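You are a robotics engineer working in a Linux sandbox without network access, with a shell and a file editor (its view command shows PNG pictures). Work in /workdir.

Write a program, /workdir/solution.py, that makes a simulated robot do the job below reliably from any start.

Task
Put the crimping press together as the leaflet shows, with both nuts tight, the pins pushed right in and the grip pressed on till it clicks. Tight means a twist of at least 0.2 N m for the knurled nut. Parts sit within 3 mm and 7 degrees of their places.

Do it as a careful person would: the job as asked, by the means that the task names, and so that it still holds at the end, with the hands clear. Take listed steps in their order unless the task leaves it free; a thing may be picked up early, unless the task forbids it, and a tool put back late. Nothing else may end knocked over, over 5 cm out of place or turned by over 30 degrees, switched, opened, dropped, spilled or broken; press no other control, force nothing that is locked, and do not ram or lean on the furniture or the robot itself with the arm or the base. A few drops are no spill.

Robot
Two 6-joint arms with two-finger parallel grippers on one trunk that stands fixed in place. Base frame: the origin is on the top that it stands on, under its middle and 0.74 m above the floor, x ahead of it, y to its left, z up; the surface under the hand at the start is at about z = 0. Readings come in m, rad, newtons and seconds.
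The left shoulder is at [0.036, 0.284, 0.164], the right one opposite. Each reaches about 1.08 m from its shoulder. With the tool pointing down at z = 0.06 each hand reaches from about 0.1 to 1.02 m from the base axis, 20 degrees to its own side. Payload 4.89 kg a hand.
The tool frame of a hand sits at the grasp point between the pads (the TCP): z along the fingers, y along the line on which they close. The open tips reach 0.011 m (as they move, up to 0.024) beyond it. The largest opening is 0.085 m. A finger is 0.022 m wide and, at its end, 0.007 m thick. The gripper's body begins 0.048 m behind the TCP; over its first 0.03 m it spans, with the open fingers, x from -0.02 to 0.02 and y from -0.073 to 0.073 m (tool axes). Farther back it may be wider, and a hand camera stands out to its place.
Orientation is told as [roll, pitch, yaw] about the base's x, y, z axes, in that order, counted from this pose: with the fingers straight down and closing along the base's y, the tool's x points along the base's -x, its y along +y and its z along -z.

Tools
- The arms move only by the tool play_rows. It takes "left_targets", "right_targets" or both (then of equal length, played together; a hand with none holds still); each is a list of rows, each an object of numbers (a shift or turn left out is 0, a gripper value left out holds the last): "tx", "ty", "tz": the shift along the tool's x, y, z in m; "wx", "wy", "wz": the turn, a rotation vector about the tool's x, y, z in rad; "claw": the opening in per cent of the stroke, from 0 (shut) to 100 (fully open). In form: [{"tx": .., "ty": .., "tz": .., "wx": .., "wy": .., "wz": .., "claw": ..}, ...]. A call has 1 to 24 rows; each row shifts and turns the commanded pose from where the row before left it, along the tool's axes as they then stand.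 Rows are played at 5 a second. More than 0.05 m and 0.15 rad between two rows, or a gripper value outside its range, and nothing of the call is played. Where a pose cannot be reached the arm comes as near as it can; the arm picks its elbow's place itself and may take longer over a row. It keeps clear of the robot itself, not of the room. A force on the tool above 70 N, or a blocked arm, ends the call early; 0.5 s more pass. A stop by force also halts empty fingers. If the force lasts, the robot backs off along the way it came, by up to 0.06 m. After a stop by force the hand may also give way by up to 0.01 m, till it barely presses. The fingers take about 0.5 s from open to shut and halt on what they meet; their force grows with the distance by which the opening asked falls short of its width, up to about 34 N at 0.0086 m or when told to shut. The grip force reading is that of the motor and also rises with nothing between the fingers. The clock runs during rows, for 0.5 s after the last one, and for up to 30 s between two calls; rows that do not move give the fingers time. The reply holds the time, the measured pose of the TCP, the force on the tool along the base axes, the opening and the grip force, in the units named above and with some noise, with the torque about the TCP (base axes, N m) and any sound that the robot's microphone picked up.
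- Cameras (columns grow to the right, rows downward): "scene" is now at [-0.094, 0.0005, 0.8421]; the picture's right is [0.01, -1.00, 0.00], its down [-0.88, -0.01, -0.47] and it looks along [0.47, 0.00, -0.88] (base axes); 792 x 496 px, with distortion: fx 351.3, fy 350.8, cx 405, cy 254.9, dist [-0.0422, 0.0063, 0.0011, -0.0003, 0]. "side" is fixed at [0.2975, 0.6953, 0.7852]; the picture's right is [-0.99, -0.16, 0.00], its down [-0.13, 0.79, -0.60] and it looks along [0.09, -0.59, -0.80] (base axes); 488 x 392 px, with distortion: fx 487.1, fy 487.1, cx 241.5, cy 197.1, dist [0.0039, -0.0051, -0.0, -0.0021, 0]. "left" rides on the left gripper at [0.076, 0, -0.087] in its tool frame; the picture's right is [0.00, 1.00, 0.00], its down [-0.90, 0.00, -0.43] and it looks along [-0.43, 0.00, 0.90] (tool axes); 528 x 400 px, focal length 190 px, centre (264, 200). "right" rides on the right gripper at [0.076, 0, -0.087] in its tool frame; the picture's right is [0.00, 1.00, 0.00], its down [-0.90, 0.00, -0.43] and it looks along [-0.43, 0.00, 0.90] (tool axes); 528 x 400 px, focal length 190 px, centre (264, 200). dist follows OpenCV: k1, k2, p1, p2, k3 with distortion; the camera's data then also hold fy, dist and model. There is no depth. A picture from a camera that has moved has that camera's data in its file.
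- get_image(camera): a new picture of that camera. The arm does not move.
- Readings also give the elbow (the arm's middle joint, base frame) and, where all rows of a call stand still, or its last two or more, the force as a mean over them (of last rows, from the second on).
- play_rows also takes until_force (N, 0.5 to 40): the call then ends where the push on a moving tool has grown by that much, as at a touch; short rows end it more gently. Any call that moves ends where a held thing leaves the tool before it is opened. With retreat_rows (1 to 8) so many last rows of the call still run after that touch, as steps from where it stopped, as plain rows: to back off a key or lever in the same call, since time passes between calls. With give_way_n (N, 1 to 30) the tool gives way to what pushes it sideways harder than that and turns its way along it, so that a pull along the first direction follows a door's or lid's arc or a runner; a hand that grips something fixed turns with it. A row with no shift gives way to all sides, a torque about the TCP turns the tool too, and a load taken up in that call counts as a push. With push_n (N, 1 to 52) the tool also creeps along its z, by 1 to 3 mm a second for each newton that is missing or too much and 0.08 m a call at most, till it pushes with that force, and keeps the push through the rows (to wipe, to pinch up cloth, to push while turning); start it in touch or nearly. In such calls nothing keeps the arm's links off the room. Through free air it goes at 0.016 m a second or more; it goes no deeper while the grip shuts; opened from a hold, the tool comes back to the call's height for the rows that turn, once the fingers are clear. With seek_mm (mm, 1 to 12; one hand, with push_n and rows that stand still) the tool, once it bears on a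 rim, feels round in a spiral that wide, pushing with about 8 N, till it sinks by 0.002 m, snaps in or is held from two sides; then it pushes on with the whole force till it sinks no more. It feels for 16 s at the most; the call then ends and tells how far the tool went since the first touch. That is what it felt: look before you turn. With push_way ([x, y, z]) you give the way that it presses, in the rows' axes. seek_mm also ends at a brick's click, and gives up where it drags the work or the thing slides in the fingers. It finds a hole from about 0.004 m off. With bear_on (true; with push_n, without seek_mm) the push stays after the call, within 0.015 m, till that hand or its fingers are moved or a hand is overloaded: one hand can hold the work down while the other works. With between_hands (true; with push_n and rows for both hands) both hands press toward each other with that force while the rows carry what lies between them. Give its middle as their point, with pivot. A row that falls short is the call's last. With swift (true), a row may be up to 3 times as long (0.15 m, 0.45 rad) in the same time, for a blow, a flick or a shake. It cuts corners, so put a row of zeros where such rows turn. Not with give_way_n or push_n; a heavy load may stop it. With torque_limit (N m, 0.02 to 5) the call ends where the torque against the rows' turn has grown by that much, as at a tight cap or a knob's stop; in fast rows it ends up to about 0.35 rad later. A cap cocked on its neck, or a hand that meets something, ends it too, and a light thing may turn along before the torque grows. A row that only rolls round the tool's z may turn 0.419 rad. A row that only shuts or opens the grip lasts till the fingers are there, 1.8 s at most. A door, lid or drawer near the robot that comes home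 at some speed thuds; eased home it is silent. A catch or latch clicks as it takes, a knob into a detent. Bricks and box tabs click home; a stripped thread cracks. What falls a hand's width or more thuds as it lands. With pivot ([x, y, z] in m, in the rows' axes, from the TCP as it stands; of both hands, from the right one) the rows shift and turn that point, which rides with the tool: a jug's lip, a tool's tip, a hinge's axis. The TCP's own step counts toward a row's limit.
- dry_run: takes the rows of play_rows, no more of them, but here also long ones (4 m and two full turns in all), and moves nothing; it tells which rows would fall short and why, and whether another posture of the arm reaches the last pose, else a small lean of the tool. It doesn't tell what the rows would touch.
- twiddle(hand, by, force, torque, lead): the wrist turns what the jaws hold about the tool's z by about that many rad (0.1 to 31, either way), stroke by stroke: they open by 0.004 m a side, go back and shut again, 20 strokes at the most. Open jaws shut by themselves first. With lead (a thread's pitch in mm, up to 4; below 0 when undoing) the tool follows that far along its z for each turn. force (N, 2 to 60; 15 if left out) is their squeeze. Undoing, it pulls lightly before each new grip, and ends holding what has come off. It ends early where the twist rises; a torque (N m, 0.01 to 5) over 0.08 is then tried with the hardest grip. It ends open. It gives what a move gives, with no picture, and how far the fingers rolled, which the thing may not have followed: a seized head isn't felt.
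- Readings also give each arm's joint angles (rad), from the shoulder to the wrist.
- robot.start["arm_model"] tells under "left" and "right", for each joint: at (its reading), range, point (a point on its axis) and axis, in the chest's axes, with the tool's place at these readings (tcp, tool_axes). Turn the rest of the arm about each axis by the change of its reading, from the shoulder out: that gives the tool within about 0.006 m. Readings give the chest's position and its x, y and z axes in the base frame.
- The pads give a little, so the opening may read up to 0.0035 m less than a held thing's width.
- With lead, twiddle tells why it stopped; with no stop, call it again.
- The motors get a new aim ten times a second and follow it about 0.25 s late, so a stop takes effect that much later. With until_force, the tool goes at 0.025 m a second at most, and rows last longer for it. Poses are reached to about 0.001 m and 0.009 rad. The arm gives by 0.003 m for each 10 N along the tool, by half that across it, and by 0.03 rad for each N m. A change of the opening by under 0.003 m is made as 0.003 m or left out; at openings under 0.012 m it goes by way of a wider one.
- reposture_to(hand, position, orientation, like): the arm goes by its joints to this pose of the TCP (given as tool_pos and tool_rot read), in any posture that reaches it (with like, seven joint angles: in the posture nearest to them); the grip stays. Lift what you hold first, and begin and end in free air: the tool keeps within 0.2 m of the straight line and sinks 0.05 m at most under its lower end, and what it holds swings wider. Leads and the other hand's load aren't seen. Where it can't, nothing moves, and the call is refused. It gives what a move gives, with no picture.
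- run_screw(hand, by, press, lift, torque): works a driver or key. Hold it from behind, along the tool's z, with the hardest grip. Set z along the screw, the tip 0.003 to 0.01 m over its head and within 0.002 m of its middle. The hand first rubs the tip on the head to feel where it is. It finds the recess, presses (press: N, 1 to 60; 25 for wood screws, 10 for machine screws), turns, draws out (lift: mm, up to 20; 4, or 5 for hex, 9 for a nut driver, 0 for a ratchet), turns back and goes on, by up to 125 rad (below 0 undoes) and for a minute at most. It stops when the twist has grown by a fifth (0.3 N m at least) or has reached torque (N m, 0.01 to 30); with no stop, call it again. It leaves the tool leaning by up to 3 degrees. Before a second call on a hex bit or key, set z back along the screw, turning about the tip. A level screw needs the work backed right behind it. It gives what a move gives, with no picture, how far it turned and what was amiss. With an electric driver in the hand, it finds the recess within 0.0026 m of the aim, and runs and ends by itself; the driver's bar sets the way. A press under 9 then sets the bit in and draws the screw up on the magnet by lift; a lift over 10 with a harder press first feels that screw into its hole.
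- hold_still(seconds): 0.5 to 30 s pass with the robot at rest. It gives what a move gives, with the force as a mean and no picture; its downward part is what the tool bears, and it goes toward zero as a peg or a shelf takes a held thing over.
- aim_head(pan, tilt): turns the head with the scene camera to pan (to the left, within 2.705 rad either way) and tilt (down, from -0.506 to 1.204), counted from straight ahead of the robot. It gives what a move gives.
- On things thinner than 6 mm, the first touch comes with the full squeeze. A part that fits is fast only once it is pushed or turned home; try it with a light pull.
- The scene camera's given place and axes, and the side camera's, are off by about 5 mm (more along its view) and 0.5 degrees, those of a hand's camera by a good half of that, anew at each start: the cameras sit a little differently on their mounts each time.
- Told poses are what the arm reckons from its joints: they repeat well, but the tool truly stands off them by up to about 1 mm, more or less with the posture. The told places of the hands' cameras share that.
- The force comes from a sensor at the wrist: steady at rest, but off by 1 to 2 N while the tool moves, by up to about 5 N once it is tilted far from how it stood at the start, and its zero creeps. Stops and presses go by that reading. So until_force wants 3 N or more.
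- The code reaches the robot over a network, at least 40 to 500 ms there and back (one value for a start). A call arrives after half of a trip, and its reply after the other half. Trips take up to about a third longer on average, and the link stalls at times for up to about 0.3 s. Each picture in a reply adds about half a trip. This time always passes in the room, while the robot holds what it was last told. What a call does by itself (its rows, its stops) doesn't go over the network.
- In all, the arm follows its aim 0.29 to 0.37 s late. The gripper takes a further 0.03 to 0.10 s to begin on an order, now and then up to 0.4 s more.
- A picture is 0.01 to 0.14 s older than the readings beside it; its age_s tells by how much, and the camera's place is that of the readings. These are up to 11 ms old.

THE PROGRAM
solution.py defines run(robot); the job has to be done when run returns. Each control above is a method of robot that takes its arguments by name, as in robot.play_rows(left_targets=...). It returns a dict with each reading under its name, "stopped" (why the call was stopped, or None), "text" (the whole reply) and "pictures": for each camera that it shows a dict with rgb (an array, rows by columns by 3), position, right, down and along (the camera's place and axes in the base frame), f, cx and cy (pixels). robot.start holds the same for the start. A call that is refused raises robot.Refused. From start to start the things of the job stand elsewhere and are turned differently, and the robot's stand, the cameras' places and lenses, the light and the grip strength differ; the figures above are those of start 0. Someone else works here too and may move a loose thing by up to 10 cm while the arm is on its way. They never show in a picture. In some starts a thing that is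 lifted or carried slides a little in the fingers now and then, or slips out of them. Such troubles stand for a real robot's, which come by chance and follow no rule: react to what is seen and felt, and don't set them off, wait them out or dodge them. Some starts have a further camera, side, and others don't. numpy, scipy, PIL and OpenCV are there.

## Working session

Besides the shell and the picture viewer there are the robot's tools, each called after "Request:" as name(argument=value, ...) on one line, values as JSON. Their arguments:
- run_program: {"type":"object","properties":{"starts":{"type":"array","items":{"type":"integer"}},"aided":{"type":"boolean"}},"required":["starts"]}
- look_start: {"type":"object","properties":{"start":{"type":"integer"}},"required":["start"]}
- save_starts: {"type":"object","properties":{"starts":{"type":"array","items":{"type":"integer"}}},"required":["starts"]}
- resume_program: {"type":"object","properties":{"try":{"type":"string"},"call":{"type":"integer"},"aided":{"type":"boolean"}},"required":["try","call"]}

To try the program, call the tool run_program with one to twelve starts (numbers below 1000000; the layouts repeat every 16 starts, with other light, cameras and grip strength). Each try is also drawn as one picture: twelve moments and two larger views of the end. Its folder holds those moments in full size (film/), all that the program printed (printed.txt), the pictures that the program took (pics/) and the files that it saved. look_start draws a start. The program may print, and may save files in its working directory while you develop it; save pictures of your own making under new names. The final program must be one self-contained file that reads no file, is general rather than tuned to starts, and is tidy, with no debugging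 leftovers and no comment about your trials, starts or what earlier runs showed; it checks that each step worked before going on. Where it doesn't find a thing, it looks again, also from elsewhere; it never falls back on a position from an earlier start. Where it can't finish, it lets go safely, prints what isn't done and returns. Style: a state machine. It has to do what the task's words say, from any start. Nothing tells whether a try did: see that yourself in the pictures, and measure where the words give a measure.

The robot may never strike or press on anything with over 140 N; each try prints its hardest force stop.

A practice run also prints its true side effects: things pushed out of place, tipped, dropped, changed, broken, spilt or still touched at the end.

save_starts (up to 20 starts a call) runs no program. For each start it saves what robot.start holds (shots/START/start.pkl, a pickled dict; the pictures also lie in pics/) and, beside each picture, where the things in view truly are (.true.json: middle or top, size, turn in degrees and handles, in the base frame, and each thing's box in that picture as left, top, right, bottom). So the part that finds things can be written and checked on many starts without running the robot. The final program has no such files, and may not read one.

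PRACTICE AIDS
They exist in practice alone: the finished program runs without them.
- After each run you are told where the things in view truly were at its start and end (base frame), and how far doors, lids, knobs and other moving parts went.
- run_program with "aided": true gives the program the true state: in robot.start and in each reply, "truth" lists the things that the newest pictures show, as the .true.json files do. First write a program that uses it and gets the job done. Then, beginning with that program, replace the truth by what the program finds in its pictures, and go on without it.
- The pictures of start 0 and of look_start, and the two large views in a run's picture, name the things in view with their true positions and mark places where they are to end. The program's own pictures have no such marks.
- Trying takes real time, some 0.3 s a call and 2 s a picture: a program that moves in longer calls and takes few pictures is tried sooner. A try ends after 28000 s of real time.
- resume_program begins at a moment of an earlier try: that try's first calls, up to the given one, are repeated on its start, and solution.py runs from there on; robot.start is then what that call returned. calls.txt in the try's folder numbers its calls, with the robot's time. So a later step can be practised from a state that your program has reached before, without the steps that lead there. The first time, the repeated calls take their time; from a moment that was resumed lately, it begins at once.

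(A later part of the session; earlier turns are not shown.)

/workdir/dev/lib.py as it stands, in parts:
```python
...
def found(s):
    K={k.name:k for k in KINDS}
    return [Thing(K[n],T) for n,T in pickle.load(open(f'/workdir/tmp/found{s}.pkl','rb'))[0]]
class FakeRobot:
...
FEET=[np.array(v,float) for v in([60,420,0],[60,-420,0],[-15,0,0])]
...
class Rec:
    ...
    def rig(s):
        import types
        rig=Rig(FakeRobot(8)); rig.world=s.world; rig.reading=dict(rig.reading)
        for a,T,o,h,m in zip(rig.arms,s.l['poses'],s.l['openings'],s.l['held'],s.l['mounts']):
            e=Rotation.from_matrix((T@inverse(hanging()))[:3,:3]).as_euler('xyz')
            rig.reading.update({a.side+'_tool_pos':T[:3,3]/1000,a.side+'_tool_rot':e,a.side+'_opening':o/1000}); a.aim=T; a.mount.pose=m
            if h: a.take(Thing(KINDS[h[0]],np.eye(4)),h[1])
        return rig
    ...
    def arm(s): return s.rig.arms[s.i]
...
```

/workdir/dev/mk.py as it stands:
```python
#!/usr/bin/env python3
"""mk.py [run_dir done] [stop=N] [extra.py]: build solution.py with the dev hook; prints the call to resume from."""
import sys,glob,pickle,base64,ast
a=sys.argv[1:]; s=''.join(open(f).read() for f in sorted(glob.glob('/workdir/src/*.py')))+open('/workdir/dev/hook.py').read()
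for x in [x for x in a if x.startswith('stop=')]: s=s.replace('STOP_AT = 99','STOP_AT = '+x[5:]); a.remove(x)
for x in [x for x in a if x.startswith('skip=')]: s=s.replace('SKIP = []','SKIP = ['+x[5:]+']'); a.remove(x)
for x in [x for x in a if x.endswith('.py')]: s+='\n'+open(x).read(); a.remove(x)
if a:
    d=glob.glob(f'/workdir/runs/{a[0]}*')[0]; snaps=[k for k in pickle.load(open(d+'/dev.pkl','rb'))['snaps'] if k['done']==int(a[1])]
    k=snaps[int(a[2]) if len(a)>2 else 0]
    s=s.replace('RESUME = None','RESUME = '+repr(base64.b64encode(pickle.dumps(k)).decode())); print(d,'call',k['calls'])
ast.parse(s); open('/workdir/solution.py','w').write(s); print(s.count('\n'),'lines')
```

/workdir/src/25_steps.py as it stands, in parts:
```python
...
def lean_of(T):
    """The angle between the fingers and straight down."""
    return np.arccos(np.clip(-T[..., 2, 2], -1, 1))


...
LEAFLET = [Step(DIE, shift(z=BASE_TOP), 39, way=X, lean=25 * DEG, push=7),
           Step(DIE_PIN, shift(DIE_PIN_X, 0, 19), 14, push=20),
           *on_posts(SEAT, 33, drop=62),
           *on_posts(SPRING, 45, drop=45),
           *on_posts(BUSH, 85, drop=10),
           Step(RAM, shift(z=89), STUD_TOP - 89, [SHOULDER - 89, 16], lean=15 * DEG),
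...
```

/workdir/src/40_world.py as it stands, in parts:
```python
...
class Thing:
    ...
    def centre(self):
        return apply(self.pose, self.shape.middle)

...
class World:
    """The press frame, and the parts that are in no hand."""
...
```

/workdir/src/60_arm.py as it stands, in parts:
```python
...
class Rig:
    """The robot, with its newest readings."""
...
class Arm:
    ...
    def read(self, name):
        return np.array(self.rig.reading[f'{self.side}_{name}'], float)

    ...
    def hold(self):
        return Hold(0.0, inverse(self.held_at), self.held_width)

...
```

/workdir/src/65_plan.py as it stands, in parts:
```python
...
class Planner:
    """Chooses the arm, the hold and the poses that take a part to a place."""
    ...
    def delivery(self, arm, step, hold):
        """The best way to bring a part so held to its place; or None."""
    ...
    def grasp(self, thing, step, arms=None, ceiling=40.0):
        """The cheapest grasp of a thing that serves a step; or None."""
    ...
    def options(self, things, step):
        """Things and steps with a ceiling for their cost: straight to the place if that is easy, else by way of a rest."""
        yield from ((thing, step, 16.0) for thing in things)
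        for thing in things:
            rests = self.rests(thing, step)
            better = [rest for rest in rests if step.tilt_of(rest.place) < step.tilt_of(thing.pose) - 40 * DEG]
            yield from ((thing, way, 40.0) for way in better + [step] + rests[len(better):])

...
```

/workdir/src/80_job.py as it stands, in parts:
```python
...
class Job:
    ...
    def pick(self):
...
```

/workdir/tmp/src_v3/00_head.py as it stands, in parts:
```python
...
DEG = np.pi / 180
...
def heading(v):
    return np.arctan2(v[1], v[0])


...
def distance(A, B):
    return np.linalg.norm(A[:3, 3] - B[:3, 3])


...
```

```bash
cd /workdir && cat > tmp/t8.py <<'EOF'
exec(open('dev/lib.py').read())
for s in map(int,sys.argv[1:]):
    G=pickle.load(open(f'tmp/cal{s}.pkl','rb'))[0]; rig=Rig(FakeRobot(s)); w=rig.world=World(G,FEET); w.things=found(s); P=Planner(rig)
    print('start',s); T0=time.time()
    for st in LEAFLET:
        t=time.time(); loose=w.loose([st.kind])
        if not loose: print('  ',st.kind.name,'not found'); continue
        loose=sorted(loose,key=lambda t: distance(t.pose, G@st.place))
        for th,way,ceil in P.options(loose,st):
            g=P.grasp(th,way,ceiling=ceil)
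            if g: break
        tag='REST'*isinstance(way,Rest)
        if not g: print('  ',st.kind.name,'NONE',th.centre,round(time.time()-t,1))
        else:
            end=g.delivery.place@g.hold.tool
            if g.cost>11 or tag or time.time()-t>8: print(f"   {st.kind.name:15s} {tag} {g.arm.side[0]} cost {g.cost:.1f} hold {g.hold.cost:.1f} w{g.hold.width:.0f}+{g.opening-g.hold.width:.0f} pick lean {lean_of(g.pick)/DEG:.0f} yaw {heading(-g.pick[:3,0])/DEG:.0f} | end lean {lean_of(end)/DEG:.0f} yaw {heading(-end[:3,0])/DEG:.0f} short {g.delivery.short} dc {g.delivery.cost:.1f} t {time.time()-t:.1f} at {th.centre.round()}",flush=True)
        th.pose=G@st.place; th.fitted=True
    print('   total',round(time.time()-T0))
EOF
export OMP_NUM_THREADS=1
(timeout 550 python3 tmp/t8.py 0 1 2 3 4 5 6 7 > tmp/t8a.txt 2>&1 &) ; timeout 550 python3 tmp/t8.py 8 9 10 11 12 13 14 15 > tmp/t8b.txt 2>&1; sleep 5; cat tmp/t8a.txt tmp/t8b.txt
```

```text
start 0
   crimping punch not found
   total 12
start 1
   total 13
start 2
   thrust cap       r cost 11.7 hold 2.0 w12+11 pick lean 40 yaw 58 | end lean 40 yaw -0 short 0.0 dc 3.1 t 2.6 at [ 144. -327.   16.]
   total 14
start 3
   total 15
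start 4
   return spring    l cost 14.2 hold 2.0 w21+11 pick lean 31 yaw -7 | end lean 60 yaw -0 short 0.0 dc 6.0 t 1.2 at [485. 262.  10.]
   total 14
start 5
   total 16
start 6
   thrust cap       l cost 13.6 hold 2.0 w12+11 pick lean 30 yaw 1 | end lean 30 yaw -0 short 0.0 dc 2.0 t 3.0 at [ 177. -399.   15.]
   knurled nut      r cost 18.1 hold 0.6 w26+11 pick lean 13 yaw 0 | end lean 100 yaw 90 short 0.0 dc 14.6 t 1.6 at [ 194. -250.   12.]
   total 22
start 7
   thrust cap       r cost 15.5 hold 1.4 w12+11 pick lean 40 yaw 10 | end lean 70 yaw -0 short 0.0 dc 7.7 t 3.7 at [ 194. -410.   18.]
   total 17
start 8
   anvil die       REST l cost 5.7 hold 2.0 w36+11 pick lean 20 yaw -49 | end lean 20 yaw 0 short 0 dc 1.2 t 5.2 at [211. 277.  20.]
   return spring    r cost 14.3 hold 0.6 w21+11 pick lean 12 yaw 1 | end lean 80 yaw -60 short 0.0 dc 9.7 t 3.8 at [ 179. -169.   10.]
   total 22
start 9
   anvil die        r cost 11.6 hold 0.6 w24+11 pick lean 10 yaw -154 | end lean 10 yaw 0 short 0.0 dc 1.2 t 0.9 at [226. 312.  20.]
   knurled nut     REST r cost 10.3 hold 0.0 w26+11 pick lean 9 yaw -4 | end lean 55 yaw -0 short 4 dc 5.6 t 1.0 at [ 197. -236.   12.]
   total 13
start 10
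   total 13
start 11
   total 13
start 12
   total 21
start 13
   knurled nut      r cost 12.8 hold 5.4 w26+11 pick lean 18 yaw 36 | end lean 30 yaw 0 short 0.0 dc 2.0 t 0.6 at [ 201. -283.    9.]
   total 14
start 14
   total 18
start 15
   return spring    l cost 13.4 hold 0.6 w21+11 pick lean 13 yaw -2 | end lean 80 yaw 45 short 0.0 dc 9.7 t 1.4 at [174. 132.  10.]
   total 14
```

```bash
cd /workdir && python3 dev/mk.py dev/e9.py
```

```text
2288 lines
```

Request:
run_program(starts=[0,1,7,9,6,13], aided=true)

```text
start 0: the program ran to its end; ended at 916 s after 479 calls; force stops 0; side effects: none; picture: runs/018_start0/film.png
truly, at the start (base frame, m): anvil die middle [0.225, 0.086, 0.02], turned 84.0 degrees; die pin middle [0.463, 0.215, 0.057], turned -90.0 degrees; spring seat middle [0.222, 0.377, 0.015], turned -91.0 degrees; return spring middle [0.279, -0.133, 0.029], turned -119.0 degrees; guide bush middle [0.392, -0.013, 0.019], turned 88.0 degrees; spring seat middle [0.243, 0.325, 0.015], turned -141.0 degrees; return spring middle [0.329, 0.178, 0.029], turned -148.0 degrees; guide bush middle [0.438, 0.164, 0.019], turned -158.0 degrees; ram plate middle [0.392, 0.407, 0.017], turned -6.0 degrees; crimping punch middle [0.537, 0.283, 0.007], turned -117.0 degrees; thrust cap middle [0.224, -0.278, 0.025], turned -80.0 degrees; press head middle [0.472, 0.008, 0.029], turned -93.0 degrees; cam lever middle [0.435, -0.197, 0.047], turned -90.0 degrees; pivot pin middle [0.35, -0.14, 0.025], turned -90.0 degrees; knurled nut middle [0.2, -0.133, 0.01], turned -70.0 degrees; knurled nut middle [0.317, -0.19, 0.017], turned -26.0 degrees
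truly, at the end (base frame, m): anvil die middle [0.32, 0.036, 0.044], turned 90.0 degrees; die pin middle [0.295, 0.036, 0.035], turned -66.0 degrees; spring seat middle [0.32, -0.04, 0.039], turned -59.0 degrees; return spring middle [0.319, -0.041, 0.065], turned -149.0 degrees; guide bush middle [0.32, -0.04, 0.094], turned 43.0 degrees; spring seat middle [0.32, 0.111, 0.039], turned -106.0 degrees; return spring middle [0.319, 0.112, 0.065], turned -105.0 degrees; guide bush middle [0.32, 0.111, 0.094], turned 173.0 degrees; ram plate middle [0.32, 0.036, 0.097], turned -90.0 degrees; crimping punch middle [0.321, 0.035, 0.089], turned -145.0 degrees; thrust cap middle [0.32, 0.036, 0.124], turned -124.0 degrees; press head middle [0.32, 0.036, 0.145], turned -90.0 degrees; cam lever middle [0.32, -0.01, 0.173], turned -92.0 degrees; pivot pin middle [0.314, 0.036, 0.152], turned -90.0 degrees; knurled nut middle [0.32, 0.111, 0.146], turned -116.0 degrees; knurled nut middle [0.32, -0.041, 0.146], turned -77.0 degrees
6 -2  2]> [-0.6 -0.3 -0.8] 33.4
  [441 849s] TRUE held [ 0.95 -0.7   0.32] tilt 89 90.1
  [441 849s] frame 0.2 [0.37 0.45 0.19] [-0.9  -0.01  1.78]
  [441 849s] in hand 107 118 0.45 0.54 drift 3.4 <[-8.37 -0.21 -1.23] [-3 77  2]>
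  [443 854s] frame 0.27 [-0.27 -0.02  0.2 ] [-0.27 -0.48 -0.41]
  [443 854s] witness 121 124 0.36 0.37 <[ 0.43 -0.4   0.52] [-3 -6  7]>
  [446 861s] advance 39 left 39.3 <[-0.03  0.02  0.08] [-1 -2  0]> [-1.3 -0.2 -1.1] [ 0.   -0.11  0.01]
  [447 863s] advance 32 left 31.8 <[ 0.07  0.41 -0.2 ] [-1 -2  0]> [-1.4  0.2 -1.3] [-0.04 -0.13  0.03]
  [448 865s] advance 4.0 left 4.3 <[ 0.07  0.66 -0.21] [-1 -2  0]> [-1.2  0.3 -1.1] [-0.06 -0.09  0.02]
  [449 867s] advance -5.8 left -0.2 <[-0.03  0.65  0.08] [-1 -2  0]> [-1.9  0.1 -1.7] [-0.03 -0.11  0.03]
  [452 870s] frame 0.33 [0.18 0.63 0.05] [-0.57  0.01  2.02]
  [452 870s] check [57.21  0.54  0.21] [57.21  0.54  0.21]
the pivot pin is in
  [452 870s] == grip  right cost 4.8 hold 0.0 lean 8->10 short 0.0 [ 400. -234.   21.]
  [454 876s] refit 1 132 0.82 [ 0.09  1.12 -0.39] 0.6 True
  [457 880s] grip 17.8 18 <[-0.13 -0.4   0.57] [ 1 -3  1]> [-0.6 -0.6 -0.5] 34.1
  [460 885s] frame 0.27 [0.4  0.72 0.28] [-0.    0.11 -0.28]
  [460 885s] in hand 186 189 0.83 0.85 drift 0.2 <[-0.34  0.01  0.06] [ 0 11  0]>
  [462 888s] advance 24 left 24.44 <[0.02 0.1  0.12] [ 2  2 -1]> [-1.6 -0.3 -1.1] [ 0.01 -0.22  0.05]
  [463 890s] advance 17 left 16.89 <[-0.03  0.4  -0.17] [ 2  2 -1]> [-1.2 -0.8 -0.9] [ 0.09 -0.17  0.04]
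  [464 891s] advance 7 left 6.83 <[-0.06  0.5  -0.32] [ 2  2 -1]> [-0.8 -0.2 -0.9] [ 0.01 -0.11  0.04]
  [465 893s] advance -2.4 left 0.89 <[-0.12 -0.2  -0.67] [ 2  2 -1]> [-1.1 -1.9  0. ] [ 0.03 -0.15  0.04]
  [468 896s] frame 0.29 [0.43 0.68 0.15] [-0.01  0.09 -0.4 ]
  [468 896s] check [143.16   0.84   0.48] [140.18   0.83   0.98]
  [471 904s] press <[-0.69 -0.11 -0.82] [2 5 2]> [-1.1 -2.5  0.3] stopped in row 19 (right hand): the force on the tool changed by as much as was asked; the commanded pose now lies on the row's line, as far along as the tool got heard: snap
  [474 907s] frame 0.26 [0.06 0.51 0.18] [ 0.   -0.31  0.87]
  [474 907s] check [0. 0. 0.] [ 0.  0. -3.]
  [478 913s] frame 0.26 [0.06 0.51 0.18] [ 0.   -0.31  0.87]
  [478 913s] frame 0.36 [0.8  0.96 0.49] [-0.08 -0.65  1.4 ]
  [478 913s] frame 0.33 [-0.11  0.49 -0.15] [ 0.49 -0.01 -0.4 ]
  [478 913s] check [263.01   0.8    0.63] [263.01   0.8    0.63]
the grip is in
the press is assembled
clock 916.5 real 2079 cpu 93

start 1: the program ran to its end; ended at 1017 s after 487 calls; force stops 0; side effects: none; picture: runs/018_start1/film.png
truly, at the start (base frame, m): anvil die middle [0.211, 0.154, 0.02], turned -65.0 degrees; die pin middle [0.463, 0.115, 0.057], turned -90.0 degrees; spring seat middle [0.314, 0.106, 0.015], turned -71.0 degrees; return spring middle [0.447, 0.264, 0.029], turned 167.0 degrees; guide bush middle [0.424, 0.125, 0.019], turned 151.0 degrees; spring seat middle [0.274, 0.151, 0.015], turned 67.0 degrees; return spring middle [0.325, 0.157, 0.029], turned -90.0 degrees; guide bush middle [0.449, 0.071, 0.019], turned 48.0 degrees; ram plate middle [0.256, 0.299, 0.017], turned 153.0 degrees; crimping punch middle [0.428, 0.176, 0.034], turned -176.0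 degrees; thrust cap middle [0.213, -0.417, 0.025], turned 155.0 degrees; press head middle [0.395, -0.056, 0.029], turned 92.0 degrees; cam lever middle [0.435, -0.297, 0.047], turned -90.0 degrees; pivot pin middle [0.35, -0.24, 0.025], turned -90.0 degrees; knurled nut middle [0.199, -0.205, 0.009], turned -30.0 degrees; knurled nut middle [0.255, -0.28, 0.017], turned -90.0 degrees
truly, at the end (base frame, m): anvil die middle [0.321, -0.065, 0.044], turned -90.0 degrees; die pin middle [0.295, -0.065, 0.035], turned -60.0 degrees; spring seat middle [0.321, 0.011, 0.039], turned -48.0 degrees; return spring middle [0.32, -0.141, 0.065], turned -178.0 degrees; guide bush middle [0.32, -0.141, 0.094], turned 163.0 degrees; spring seat middle [0.32, -0.141, 0.039], turned 105.0 degrees; return spring middle [0.321, 0.01, 0.065], turned -67.0 degrees; guide bush middle [0.321, 0.011, 0.094], turned 135.0 degrees; ram plate middle [0.32, -0.066, 0.097], turned 90.0 degrees; crimping punch middle [0.32, -0.065, 0.089], turned -165.0 degrees; press head middle [0.32, -0.066, 0.145], turned -90.0 degrees; cam lever middle [0.321, -0.112, 0.173], turned -93.0 degrees; pivot pin middle [0.315, -0.065, 0.152], turned -90.0 degrees; knurled nut middle [0.321, 0.011, 0.146], turned -59.0 degrees; knurled nut middle [0.32, -0.141, 0.146], turned -135.0 degrees; lever grip middle [0.321, -0.174, 0.195], turned 77.0 degrees
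  1]>
  [450 934s] frame 0.35 [ 0.2  -0.22  0.23] [-1.14 -2.13 -1.02]
  [450 934s] witness 126 135 0.38 0.4 <[0.03 0.13 0.68] [ 5 -7  5]>
  [453 942s] advance 39 left 38.37 <[ 0.05 -0.19 -0.14] [3 4 5]> [-1.   0.5  0.9] [-0.07 -0.16  0.05]
  [454 944s] advance 32 left 34.77 <[-0.05 -0.08  0.14] [-2  2 -5]> [-1.7  0.2  0.7] [-0.08 -0.21  0.01]
  [455 946s] advance 32 left 33.97 <[-0.03  0.    0.09] [-2  2 -5]> [-0.9  0.   0.8] [-0.06 -0.15  0.01]
  [456 961s] seek stopped in row 2 (right hand): it sank and bears again, or is held from two sides; the commanded pose is now the measured one left -1.13 <[ 0.23  0.51 -0.64] [45 41 11]>
  [457 962s] advance -6.933327700457874 left -0.53 <[-0.28 -0.6   0.75] [ 7 10  3]> [-2.5  1.   0.5] [-0.05 -0.14  0.03]
  [460 966s] frame 0.3 [ 0.34 -0.71  0.09] [ 0.62 -0.02 -2.27]
  [460 966s] check [46.91  0.54 -0.24] [47.53  0.54 -0.38]
the pivot pin is in
  [460 966s] == grip  right cost 4.8 hold 0.6 lean 8->10 short 0.0 [ 326. -295.   21.]
  [462 972s] refit 1 126 0.8 [ 0.36  0.19 -0.22] 0.2 True
  [465 978s] grip 18.2 18 <[-0.76  0.11  0.32] [-4 -9  1]> [-0.8  0.9  1.2] 32.4
  [468 983s] frame 0.32 [0.37 0.03 0.01] [-0.   -0.22  0.56]
  [468 983s] in hand 180 184 0.9 0.89 drift 0.6 <[-0.31  0.07  0.22] [-2 36 -4]>
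  [470 986s] advance 24 left 24.59 <[ 0.04 -0.52  0.19] [-3 -1  3]> [-0.9  0.3  0.8] [-0.02 -0.08  0.03]
  [471 988s] advance 17 left 16.64 <[-0.09  0.27 -0.46] [ 7 -1 -2]> [-1.3  0.4  0.5] [-0.04 -0.13  0.05]
  [472 989s] advance 7 left 6.54 <[-0.04 -0.03 -0.21] [ 7 -1 -2]> [-1.3  0.3  0.8] [-0.02 -0.13  0.03]
  [473 992s] advance -2.4 left 1.62 <[-0.13 -0.03 -0.71] [ 7  1 -2]> [-1.3 -1.1  1.4] [ 0.02 -0.15  0.03]
  [476 995s] frame 0.24 [ 0.39 -0.05 -0.01] [ 0.02  0.48 -1.96]
  [476 995s] check [138.21   0.84   1.1 ] [137.89   0.83   1.65]
  [479 1004s] press <[-0.03 -0.19 -0.91] [ 0  7 -5]> [-1.4 -2.3  3.1] stopped in row 19 (right hand): the force on the tool changed by as much as was asked; the commanded pose now lies on the row's line, as far along as the tool got heard: snap
  [482 1007s] frame 0.24 [ 0.3  -0.18 -0.06] [ 0.    0.09 -0.25]
  [482 1007s] check [0. 0. 0.] [ 0.  0. -3.]
  [486 1014s] frame 0.24 [ 0.3  -0.18 -0.06] [ 0.    0.09 -0.25]
  [486 1014s] frame 0.24 [ 0.53 -0.05 -0.07] [-0.08  0.4  -0.87]
  [486 1014s] frame 0.3 [ 0.33 -0.87  0.02] [ 3.63  1.28 -2.71]
  [486 1014s] check [280.45   0.88   0.9 ] [281.31   0.89   0.99]
the grip is in
the press is assembled
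clock 1016.9 real 2360 cpu 92

start 7: the program ran to its end; ended at 986 s after 471 calls; force stops 0; side effects: none; picture: runs/018_start7/film.png
truly, at the start (base frame, m): anvil die middle [0.231, 0.101, 0.02], turned 35.0 degrees; die pin middle [0.463, 0.115, 0.057], turned -90.0 degrees; spring seat middle [0.321, 0.061, 0.015], turned 85.0 degrees; return spring middle [0.221, 0.045, 0.029], turned 102.0 degrees; guide bush middle [0.403, -0.155, 0.019], turned 123.0 degrees; spring seat middle [0.229, 0.254, 0.015], turned -114.0 degrees; return spring middle [0.427, 0.204, 0.029], turned 43.0 degrees; guide bush middle [0.397, 0.139, 0.019], turned 11.0 degrees; ram plate middle [0.376, 0.291, 0.017], turned -29.0 degrees; crimping punch middle [0.51, 0.197, 0.025], turned -92.0 degrees; thrust cap middle [0.194, -0.41, 0.019], turned -179.0 degrees; press head middle [0.45, -0.065, 0.029], turned -90.0 degrees; cam lever middle [0.435, -0.297, 0.047], turned -90.0 degrees; pivot pin middle [0.35, -0.24, 0.025], turned -90.0 degrees; knurled nut middle [0.214, -0.178, 0.017], turned 126.0 degrees; knurled nut middle [0.293, -0.259, 0.017], turned 81.0 degrees
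truly, at the end (base frame, m): anvil die middle [0.32, -0.065, 0.044], turned 90.0 degrees; die pin middle [0.294, -0.065, 0.035], turned -61.0 degrees; spring seat middle [0.32, 0.011, 0.039], turned 20.0 degrees; return spring middle [0.321, 0.011, 0.065], turned 147.0 degrees; guide bush middle [0.32, -0.141, 0.094], turned 102.0 degrees; spring seat middle [0.32, -0.141, 0.039], turned -80.0 degrees; return spring middle [0.321, -0.141, 0.065], turned 58.0 degrees; guide bush middle [0.32, 0.011, 0.094], turned 28.0 degrees; ram plate middle [0.32, -0.065, 0.097], turned -90.0 degrees; crimping punch middle [0.319, -0.065, 0.089], turned -75.0 degrees; thrust cap middle [0.32, -0.065, 0.124], turned 169.0 degrees; press head middle [0.319, -0.065, 0.145], turned -90.0 degrees; cam lever middle [0.32, -0.111, 0.173], turned -93.0 degrees; pivot pin middle [0.314, -0.065, 0.152], turned -90.0 degrees; knurled nut middle [0.32, 0.011, 0.146], turned 78.0 degrees; knurled nut middle [0.32, -0.141, 0.146], turned 46.0 degrees
 -3  3]> [ 0.1 -0.1  0.8] 25.7
  [433 911s] TRUE held [ 0.6  -0.11  0.18] tilt 88 90.0
  [433 911s] frame 0.27 [-0.03  0.08 -0.01] [ 0.35  0.01 -0.7 ]
  [433 911s] in hand 102 112 0.46 0.47 drift 0.5 <[ 0.56 -0.08 -0.06] [  3 -13  12]>
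  [435 917s] frame 0.31 [-0.15  0.3  -0.47] [-1.81 -3.33 -1.52]
  [435 917s] witness 109 122 0.32 0.34 <[ 0.28 -0.1   0.15] [2 8 5]>
  [438 925s] advance 39 left 38.57 <[ 0.1  -0.06 -0.27] [ 5 -1 -4]> [-0.6 -0.8  0.1] [ 0.1  -0.07 -0.04]
  [439 926s] advance 32 left 32.07 <[ 0.1  -0.26 -0.28] [ 3 -1  4]> [ 0.1 -0.8 -0.3] [ 0.11  0.03 -0.04]
  [440 928s] advance 4.0 left 3.67 <[-0.06 -0.64  0.18] [-4 -1  2]> [-0.6 -0.6 -0.5] [ 0.09 -0.04 -0.03]
  [441 931s] advance -5.8 left 0.27 <[-0.23 -0.64  0.65] [-4 -1  2]> [-1.  -0.6 -0.8] [ 0.12  0.03 -0.03]
  [444 934s] frame 0.31 [-0.19 -0.29 -0.06] [-0.35 -0.04  1.18]
  [444 934s] check [55.64  0.52  0.61] [55.64  0.52  0.61]
the pivot pin is in
  [444 934s] == grip  right cost 4.4 hold 0.6 lean 8->10 short 0.0 [ 367. -335.   20.]
  [446 940s] refit 1 132 0.81 [ 0.08  0.32 -0.37] 0.8 True
  [449 946s] grip 17.7 18 <[-0.09  0.48  0.58] [6 2 1]> [1.  0.2 1.1] 25.3
  [452 952s] frame 0.26 [0.   0.43 0.16] [ 0.03 -0.46  1.24]
  [452 952s] in hand 179 183 0.88 0.82 drift 0.3 <[-0.   0.1 -0.2] [ 4  1 -2]>
  [454 956s] advance 24 left 23.33 <[-0.02 -0.16 -0.12] [10 -3 -4]> [ 0.3 -0.9  0.4] [ 0.15  0.04 -0.02]
  [455 957s] advance 17 left 17.26 <[-0.02 -0.46 -0.09] [-4  3  3]> [-0.1 -0.2  0.4] [0.05 0.02 0.  ]
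  [456 958s] advance 7 left 6.73 <[-0.07 -0.18 -0.41] [-4  3  3]> [0.4 0.1 0.4] [ 0.    0.05 -0.01]
  [457 961s] advance -2.4 left 1.63 <[ 0.03 -0.48  0.17] [-5  3  3]> [ 0.2 -1.5  1.5] [-0.01  0.03 -0.03]
  [460 964s] frame 0.27 [-0.1   0.37  0.09] [ 0.02 -0.31  1.31]
  [460 964s] check [143.07   0.83   1.08] [141.4    0.82   1.6 ]
  [463 973s] press <[ 0.3  -1.38 -1.15] [3 5 0]> [-0.9 -2.8  2.3] stopped in row 18 (right hand): the force on the tool changed by as much as was asked; the commanded pose now lies on the row's line, as far along as the tool got heard: snap
  [466 976s] frame 0.25 [0.1  0.34 0.12] [ 0.   -0.06  0.17]
  [466 976s] check [0. 0. 0.] [ 0.  0. -3.]
  [470 983s] frame 0.25 [0.1  0.34 0.12] [ 0.   -0.06  0.17]
  [470 983s] frame 0.26 [0.   0.3  0.13] [ 0.32 -1.33  2.97]
  [470 983s] frame 0.27 [-0.07  0.29  0.06] [-0.09 -0.05  0.05]
  [470 983s] check [296.35   0.9    1.02] [296.27   0.9    1.09]
the grip is in
the press is assembled
clock 986.3 real 2222 cpu 82

start 9: the program ran to its end; ended at 1162 s after 526 calls; force stops 0; side effects: none; picture: runs/018_start9/film.png
truly, at the start (base frame, m): anvil die middle [0.226, 0.312, 0.02], turned -65.0 degrees; die pin middle [0.463, 0.165, 0.057], turned -90.0 degrees; spring seat middle [0.234, 0.183, 0.015], turned -126.0 degrees; return spring middle [0.325, 0.145, 0.029], turned -90.0 degrees; guide bush middle [0.392, 0.176, 0.019], turned 105.0 degrees; spring seat middle [0.217, 0.056, 0.015], turned -28.0 degrees; return spring middle [0.218, 0.236, 0.029], turned -32.0 degrees; guide bush middle [0.404, 0.099, 0.019], turned 44.0 degrees; ram plate middle [0.385, 0.342, 0.017], turned 179.0 degrees; crimping punch middle [0.283, 0.123, 0.034], turned 140.0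 degrees; thrust cap middle [0.287, -0.275, 0.025], turned -89.0 degrees; press head middle [0.45, -0.015, 0.029], turned -90.0 degrees; cam lever middle [0.435, -0.247, 0.047], turned -90.0 degrees; pivot pin middle [0.35, -0.19, 0.025], turned -90.0 degrees; knurled nut middle [0.2, -0.19, 0.011], turned 124.0 degrees; knurled nut middle [0.196, -0.236, 0.013], turned 89.0 degrees
truly, at the end (base frame, m): anvil die middle [0.32, -0.015, 0.044], turned 90.0 degrees; die pin middle [0.294, -0.015, 0.035], turned -73.0 degrees; spring seat middle [0.32, -0.091, 0.039], turned -99.0 degrees; return spring middle [0.321, 0.061, 0.065], turned -74.0 degrees; guide bush middle [0.32, -0.091, 0.094], turned 120.0 degrees; spring seat middle [0.32, 0.061, 0.039], turned 8.0 degrees; return spring middle [0.32, -0.091, 0.065], turned 0.0 degrees; guide bush middle [0.32, 0.061, 0.094], turned 73.0 degrees; ram plate middle [0.32, -0.015, 0.097], turned 90.0 degrees; crimping punch middle [0.32, -0.015, 0.089], turned 165.0 degrees; thrust cap middle [0.32, -0.015, 0.124], turned -101.0 degrees; press head middle [0.32, -0.015, 0.145], turned -90.0 degrees; cam lever middle [0.32, -0.061, 0.173], turned -88.0 degrees; pivot pin middle [0.315, -0.015, 0.152], turned -90.0 degrees; knurled nut middle [0.32, 0.061, 0.146], turned 96.0 degrees; knurled nut middle [0.32, -0.091, 0.146], turned -28.0 degrees
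0.1  0.7] 28.3
  [488 1082s] TRUE held [0.89 0.36 0.28] tilt 89 89.9
  [488 1082s] frame 0.27 [ 0.28 -0.25  0.14] [ 0.6  -0.01 -1.25]
  [488 1082s] in hand 103 113 0.44 0.49 drift 1.0 <[0.06 0.86 0.2 ] [ 12 -17 -11]>
  [490 1088s] frame 0.26 [-0.17 -0.3   0.49] [0.52 0.97 0.74]
  [490 1088s] witness 112 119 0.34 0.37 <[-0.07  0.87  0.46] [13  3 -6]>
  [493 1096s] advance 39 left 38.5 <[-0.04 -0.91  0.09] [-1  2  1]> [-0.3  0.8  0. ] [-0.13 -0.09  0.05]
  [494 1098s] advance 32 left 32.2 <[ 0.14  0.09 -0.38] [ 0 -7 -1]> [-0.3  0.9  0. ] [-0.13 -0.11  0.05]
  [495 1100s] advance 4.0 left 4.5 <[-0.    0.13  0.01] [ 0 -7 -1]> [0.1 0.7 0. ] [-0.09 -0.04  0.04]
  [496 1102s] advance -5.8 left -0.3 <[ 0.03 -0.06 -0.08] [ 0 -7 -1]> [-1.1  1.5 -0.4] [-0.16 -0.07  0.07]
  [499 1106s] frame 0.3 [ 0.57 -0.16  0.16] [-1.01  0.04  3.59]
  [499 1106s] check [51.74  0.6   0.21] [51.74  0.6   0.21]
the pivot pin is in
  [499 1106s] == grip  right cost 4.2 hold 0.0 lean 8->10 short 0.0 [ 378. -258.   21.]
  [501 1111s] refit 1 131 0.82 [-0.12  0.53 -0.3 ] 0.2 True
  [504 1117s] grip 17.6 18 <[0.26 0.78 0.08] [-1  2 -1]> [0.  0.  0.8] 28.7
  [507 1124s] frame 0.27 [0.14 0.68 0.27] [-0.   -0.01  0.06]
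  [507 1124s] in hand 179 180 0.89 0.9 drift 0.5 <[-0.35  0.07  0.23] [-2  8 -2]>
  [509 1128s] advance 24 left 24.27 <[ 0.02 -0.92  0.11] [ 0 -1 -2]> [ 0.2 -0.2  0.1] [ 0.04 -0.02  0.01]
  [510 1130s] advance 17 left 16.82 <[-0.03  0.99 -0.15] [ 0 -1 -2]> [-0.3 -0.2  0.5] [ 0.03 -0.1   0.02]
  [511 1132s] advance 7 left 6.75 <[0.   0.79 0.01] [ 0 -1 -2]> [-0.3 -0.4  0.1] [ 0.08 -0.12  0.01]
  [512 1134s] advance -2.4 left 1.91 <[0.03 0.79 0.16] [ 0 -1 -2]> [ 0.3 -1.3  1. ] [ 0.03 -0.02  0.02]
  [515 1138s] frame 0.27 [0.04 0.19 0.05] [ 0.01  0.24 -1.05]
  [515 1138s] check [139.04   0.84   0.89] [137.47   0.82   1.35]
  [518 1146s] press <[ 0.41 -0.5  -0.4 ] [2 7 0]> [-0.6 -2.6  1.1] stopped in row 19 (right hand): the force on the tool changed by as much as was asked; the commanded pose now lies on the row's line, as far along as the tool got heard: snap
  [521 1150s] frame 0.27 [0.1  0.25 0.09] [-0.   -0.22  0.62]
  [521 1150s] check [0. 0. 0.] [ 0.  0. -3.]
  [525 1157s] frame 0.27 [0.1  0.25 0.09] [-0.   -0.22  0.62]
  [525 1157s] frame 0.35 [0.2  0.46 0.2 ] [ 0.03 -0.16  0.32]
  [525 1157s] frame 0.29 [ 0.16 -0.38  0.03] [ 1.8   0.63 -1.38]
  [525 1157s] check [264.46   0.83   0.58] [264.46   0.83   0.58]
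the grip is in
the press is assembled
clock 1161.5 real 2461 cpu 97

start 6: the program ran to its end; ended at 1070 s after 514 calls; force stops 0; side effects: none; picture: runs/018_start6/film.png
truly, at the start (base frame, m): anvil die middle [0.223, -0.016, 0.02], turned 141.0 degrees; die pin middle [0.463, 0.115, 0.057], turned -90.0 degrees; spring seat middle [0.203, 0.09, 0.012], turned 57.0 degrees; return spring middle [0.325, 0.095, 0.029], turned -90.0 degrees; guide bush middle [0.488, 0.008, 0.019], turned -50.0 degrees; spring seat middle [0.425, 0.199, 0.015], turned 74.0 degrees; return spring middle [0.284, 0.074, 0.029], turned 95.0 degrees; guide bush middle [0.385, 0.12, 0.019], turned -19.0 degrees; ram plate middle [0.28, 0.284, 0.017], turned 145.0 degrees; crimping punch middle [0.481, 0.259, 0.034], turned -61.0 degrees; thrust cap middle [0.177, -0.399, 0.016], turned -55.0 degrees; press head middle [0.427, -0.099, 0.029], turned -90.0 degrees; cam lever middle [0.435, -0.297, 0.047], turned -90.0 degrees; pivot pin middle [0.35, -0.24, 0.025], turned -90.0 degrees; knurled nut middle [0.194, -0.249, 0.013], turned -89.0 degrees; knurled nut middle [0.231, -0.298, 0.017], turned -10.0 degrees
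truly, at the end (base frame, m): anvil die middle [0.32, -0.065, 0.044], turned 90.0 degrees; die pin middle [0.294, -0.065, 0.035], turned -59.0 degrees; spring seat middle [0.32, 0.012, 0.039], turned 76.0 degrees; return spring middle [0.32, -0.141, 0.065], turned -72.0 degrees; guide bush middle [0.32, -0.14, 0.094], turned -15.0 degrees; spring seat middle [0.32, -0.14, 0.039], turned 85.0 degrees; return spring middle [0.32, 0.012, 0.065], turned 125.0 degrees; guide bush middle [0.32, 0.012, 0.094], turned 12.0 degrees; ram plate middle [0.32, -0.064, 0.097], turned 90.0 degrees; crimping punch middle [0.32, -0.064, 0.089], turned -41.0 degrees; thrust cap middle [0.321, -0.064, 0.124], turned -71.0 degrees; press head middle [0.32, -0.064, 0.145], turned -90.0 degrees; cam lever middle [0.32, -0.11, 0.173], turned -91.0 degrees; pivot pin middle [0.314, -0.064, 0.152], turned -90.0 degrees; knurled nut middle [0.32, -0.141, 0.146], turned -66.0 degrees; knurled nut middle [0.32, 0.011, 0.146], turned -66.0 degrees
87s] refit 2 166 0.42 [-0.61 -0.2  -0.03] 0.6 True
  [476 993s] grip 18.0 18 <[-0.39 -0.22 -0.08] [-3  0  0]> [ 0.9 -0.1  0.5] 23.3
  [479 1000s] TRUE held [0.07 0.84 0.88] tilt 88 90.1
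  [479 1000s] frame 0.29 [0.9  0.19 0.46] [-0.5  -0.01  0.97]
  [479 1000s] in hand 107 111 0.47 0.49 drift 0.5 <[ 0.24  0.44 -0.15] [ 8 -6  0]>
  [481 1006s] frame 0.26 [ 0.02  0.11 -0.27] [-0.2  -0.38 -0.19]
  [481 1006s] witness 121 129 0.36 0.39 <[ 0.27  0.48 -0.03] [10  1  1]>
  [484 1014s] advance 39 left 39.23 <[-0.07 -0.21  0.18] [-1 -3 -1]> [-0.2 -1.  -0.4] [ 0.12 -0.05 -0.04]
  [485 1016s] advance 32 left 31.73 <[ 0.1  -0.12 -0.28] [-1 -1 -1]> [ 0.2 -0.3 -1.2] [ 0.1   0.04 -0.02]
  [486 1018s] advance 4.0 left 4.33 <[-0.04  0.47  0.12] [-1 -1 -1]> [ 0.  -0.8 -1.4] [ 0.16  0.05 -0.05]
  [487 1020s] advance -5.8 left 0.53 <[-0.11  0.17  0.31] [-1 -3 -1]> [ 0.  -0.1 -0.7] [ 0.05  0.07 -0.01]
  [490 1023s] frame 0.38 [0.89 0.43 0.25] [-0.75  0.04  2.61]
  [490 1023s] check [52.43  0.58  0.27] [52.43  0.58  0.27]
the pivot pin is in
  [490 1023s] == grip  right cost 4.5 hold 0.6 lean 14->0 short 0.0 [ 390. -388.   22.]
  [492 1029s] refit 1 114 0.74 [ 0.06  0.33 -0.24] 1.8 True
  [495 1034s] grip 17.7 18 <[-0.1  -0.49 -0.03] [-4 -4  4]> [ 1.4 -0.4  0.5] 23.9
  [498 1040s] frame 0.34 [ 0.35  0.92 -0.8 ] [0.   1.45 1.62]
  [498 1040s] in hand 116 177 0.54 0.83 drift 2.9 <[-0.28 -0.04  1.99] [-2 10 -1]>
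  [500 1044s] advance 24 left 24.07 <[ 0.04  0.22 -0.12] [4 2 3]> [ 0.9 -0.5 -0.4] [ 0.06  0.09 -0.03]
  [501 1045s] advance 17 left 18.19 <[ 0.12  0.53 -0.33] [2 0 3]> [ 1.1 -3.2  1.1] [ 0.02  0.12 -0.02]
  [502 1046s] advance 7 left 17.82 <[ 0.16  0.23 -0.46] [2 2 3]> [ 0.7  0.7 -0.3] [-0.08  0.07 -0.03]
  [503 1048s] advance 7 left 7.32 <[ 0.03 -0.39 -0.09] [2 0 3]> [ 0.7 -0.7  0.8] [ 0.04  0.06 -0.03]
  [504 1050s] advance -2.4 left 1.21 <[-0.01 -0.08  0.02] [ 2 -6  4]> [ 0.8 -2.   0.7] [ 0.09  0.06 -0.02]
  [507 1054s] frame 0.32 [ 0.4   0.8  -0.49] [0.   1.01 1.64]
  [507 1054s] check [129.56   0.84   2.11] [130.42   0.85   2.42]
  [510 1062s] press <[ 0.25  0.21 -0.93] [ -6 -14   4]> [-0.3 -4.2  1.3] stopped in row 19 (right hand): the force on the tool changed by as much as was asked; the commanded pose now lies on the row's line, as far along as the tool got heard: snap
  [513 1066s] frame 0.35 [ 0.67  0.24 -0.16] [0.02 2.59 4.13]
  [513 1066s] check [152.75   0.86   0.38] [152.59   0.86   0.45]
the grip is in
the press is assembled
clock 1069.4 real 2322 cpu 104

start 13: the program ran to its end; ended at 941 s after 482 calls; force stops 0; side effects: none; picture: runs/018_start13/film.png
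truly, at the start (base frame, m): anvil die middle [0.219, 0.025, 0.02], turned -143.0 degrees; die pin middle [0.463, 0.115, 0.057], turned -90.0 degrees; spring seat middle [0.241, 0.195, 0.015], turned -62.0 degrees; return spring middle [0.217, 0.271, 0.029], turned -136.0 degrees; guide bush middle [0.396, 0.018, 0.019], turned -163.0 degrees; spring seat middle [0.204, 0.128, 0.012], turned 74.0 degrees; return spring middle [0.459, 0.27, 0.029], turned 39.0 degrees; guide bush middle [0.484, 0.057, 0.019], turned 160.0 degrees; ram plate middle [0.374, 0.283, 0.017], turned -66.0 degrees; crimping punch middle [0.301, 0.149, 0.034], turned 15.0 degrees; thrust cap middle [0.211, -0.425, 0.025], turned 72.0 degrees; press head middle [0.483, -0.069, 0.029], turned -84.0 degrees; cam lever middle [0.435, -0.297, 0.047], turned -90.0 degrees; pivot pin middle [0.35, -0.24, 0.025], turned -90.0 degrees; knurled nut middle [0.197, -0.205, 0.008], turned 145.0 degrees; knurled nut middle [0.2, -0.283, 0.01], turned -22.0 degrees
truly, at the end (base frame, m): anvil die middle [0.32, -0.065, 0.044], turned -90.0 degrees; die pin middle [0.294, -0.065, 0.035], turned -59.0 degrees; spring seat middle [0.32, -0.141, 0.039], turned -35.0 degrees; return spring middle [0.321, 0.011, 0.065], turned -70.0 degrees; guide bush middle [0.32, 0.011, 0.094], turned -130.0 degrees; spring seat middle [0.321, 0.011, 0.039], turned 69.0 degrees; return spring middle [0.321, -0.141, 0.065], turned 43.0 degrees; guide bush middle [0.32, -0.141, 0.094], turned -168.0 degrees; ram plate middle [0.321, -0.065, 0.097], turned -90.0 degrees; crimping punch middle [0.321, -0.065, 0.089], turned 45.0 degrees; thrust cap middle [0.32, -0.065, 0.124], turned 43.0 degrees; press head middle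 [0.32, -0.065, 0.145], turned -90.0 degrees; cam lever middle [0.32, -0.111, 0.173], turned -91.0 degrees; pivot pin middle [0.315, -0.065, 0.152], turned -90.0 degrees; knurled nut middle [0.32, 0.011, 0.146], turned 124.0 degrees; knurled nut middle [0.32, -0.141, 0.146], turned -121.0 degrees
29] [ 0 -2  0]> [ 0.6 -0.4  0.3] 23.4
  [444 869s] TRUE held [-0.69  0.36  0.34] tilt 89 90.2
  [444 869s] frame 0.32 [ 0.66 -0.24  0.33] [-0.04 -0.01  0.09]
  [444 869s] in hand 107 121 0.46 0.57 drift 3.1 <[-7.5   1.23 -1.08] [24 88  5]>
  [446 875s] frame 0.35 [ 0.84 -0.24 -0.43] [-0.54 -1.   -0.52]
  [446 875s] witness 118 138 0.33 0.39 <[-0.49  1.29  0.22] [22 32 -4]>
  [449 882s] advance 39 left 38.79 <[-0.12 -0.35  0.35] [2 4 1]> [ 0.7 -0.8 -0.6] [ 0.11  0.12 -0.03]
  [450 884s] advance 32 left 32.09 <[ 0.1   0.14 -0.31] [2 4 1]> [0.  0.  0.5] [ 0.03 -0.04 -0.01]
  [451 886s] advance 4.0 left 4.49 <[ 0.06  0.01 -0.18] [ 2 -5 -1]> [ 0.7  0.7 -0.3] [ 0.04  0.15 -0.02]
  [452 888s] advance -5.8 left 0.39 <[ 0.03  0.31 -0.08] [ 1  0 -1]> [0.2 0.5 0.6] [ 0.07  0.08 -0.02]
  [455 891s] frame 0.37 [ 0.83 -0.16  0.26] [-0.55 -0.02  1.69]
  [455 891s] check [47.77  0.45  0.1 ] [45.58  0.43  0.52]
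the pivot pin is in
  [455 891s] == grip  right cost 4.3 hold 0.0 lean 8->10 short 0.0 [ 368. -382.   21.]
  [457 896s] refit 1 137 0.85 [ 0.27 -0.09 -0.2 ] 0.6 True
  [460 901s] grip 17.7 18 <[0.56 0.55 0.47] [ 0 -2  1]> [ 0.4 -0.5  0.4] 24.0
  [463 909s] frame 0.3 [0.19 0.75 0.31] [ 0.   -0.11  0.28]
  [463 909s] in hand 171 172 0.78 0.78 drift 1.3 <[-0.12  0.02  0.96] [ 3  2 -1]>
  [465 912s] advance 24 left 24.22 <[-0.05  0.16 -0.29] [ 5 -4  2]> [ 0.1 -0.1 -0.2] [0.04 0.06 0.  ]
  [466 914s] advance 17 left 17.99 <[-0.08  0.25 -0.43] [-4  3  0]> [0.6 0.2 0.1] [ 0.02  0.12 -0.02]
  [467 915s] advance 7 left 7.33 <[-0.06 -0.45 -0.36] [-4  5  0]> [-0.2  0.   0.6] [ 0.    0.02 -0.02]
  [468 918s] advance -2.4 left 1.69 <[-0.01 -0.56 -0.07] [-4  5  2]> [ 0.3 -2.4  1.3] [ 0.11  0.08 -0.01]
  [471 921s] frame 0.36 [0.07 0.56 0.13] [ 0.    0.07 -0.32]
  [471 921s] check [150.69   0.9    1.09] [150.65   0.89   1.6 ]
  [474 929s] press <[-0.2  -0.88 -0.9 ] [ 3  6 -1]> [-0.7 -4.2  1.3] stopped in row 18 (right hand): the force on the tool changed by as much as was asked; the commanded pose now lies on the row's line, as far along as the tool got heard: snap
  [477 932s] frame 0.37 [0.32 0.51 0.18] [ 0.   -0.16  0.44]
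  [477 932s] check [0. 0. 0.] [ 0.  0. -3.]
  [481 938s] frame 0.37 [0.32 0.51 0.18] [ 0.   -0.16  0.44]
  [481 938s] frame 0.38 [0.56 0.62 0.24] [ 0.05 -0.25  0.53]
  [481 938s] frame 0.31 [ 0.31 -0.04  0.4 ] [-1.17 -0.47  0.82]
  [481 938s] check [281.3    0.88   0.1 ] [281.3    0.88   0.1 ]
the grip is in
the press is assembled
clock 940.7 real 2082 cpu 92
```

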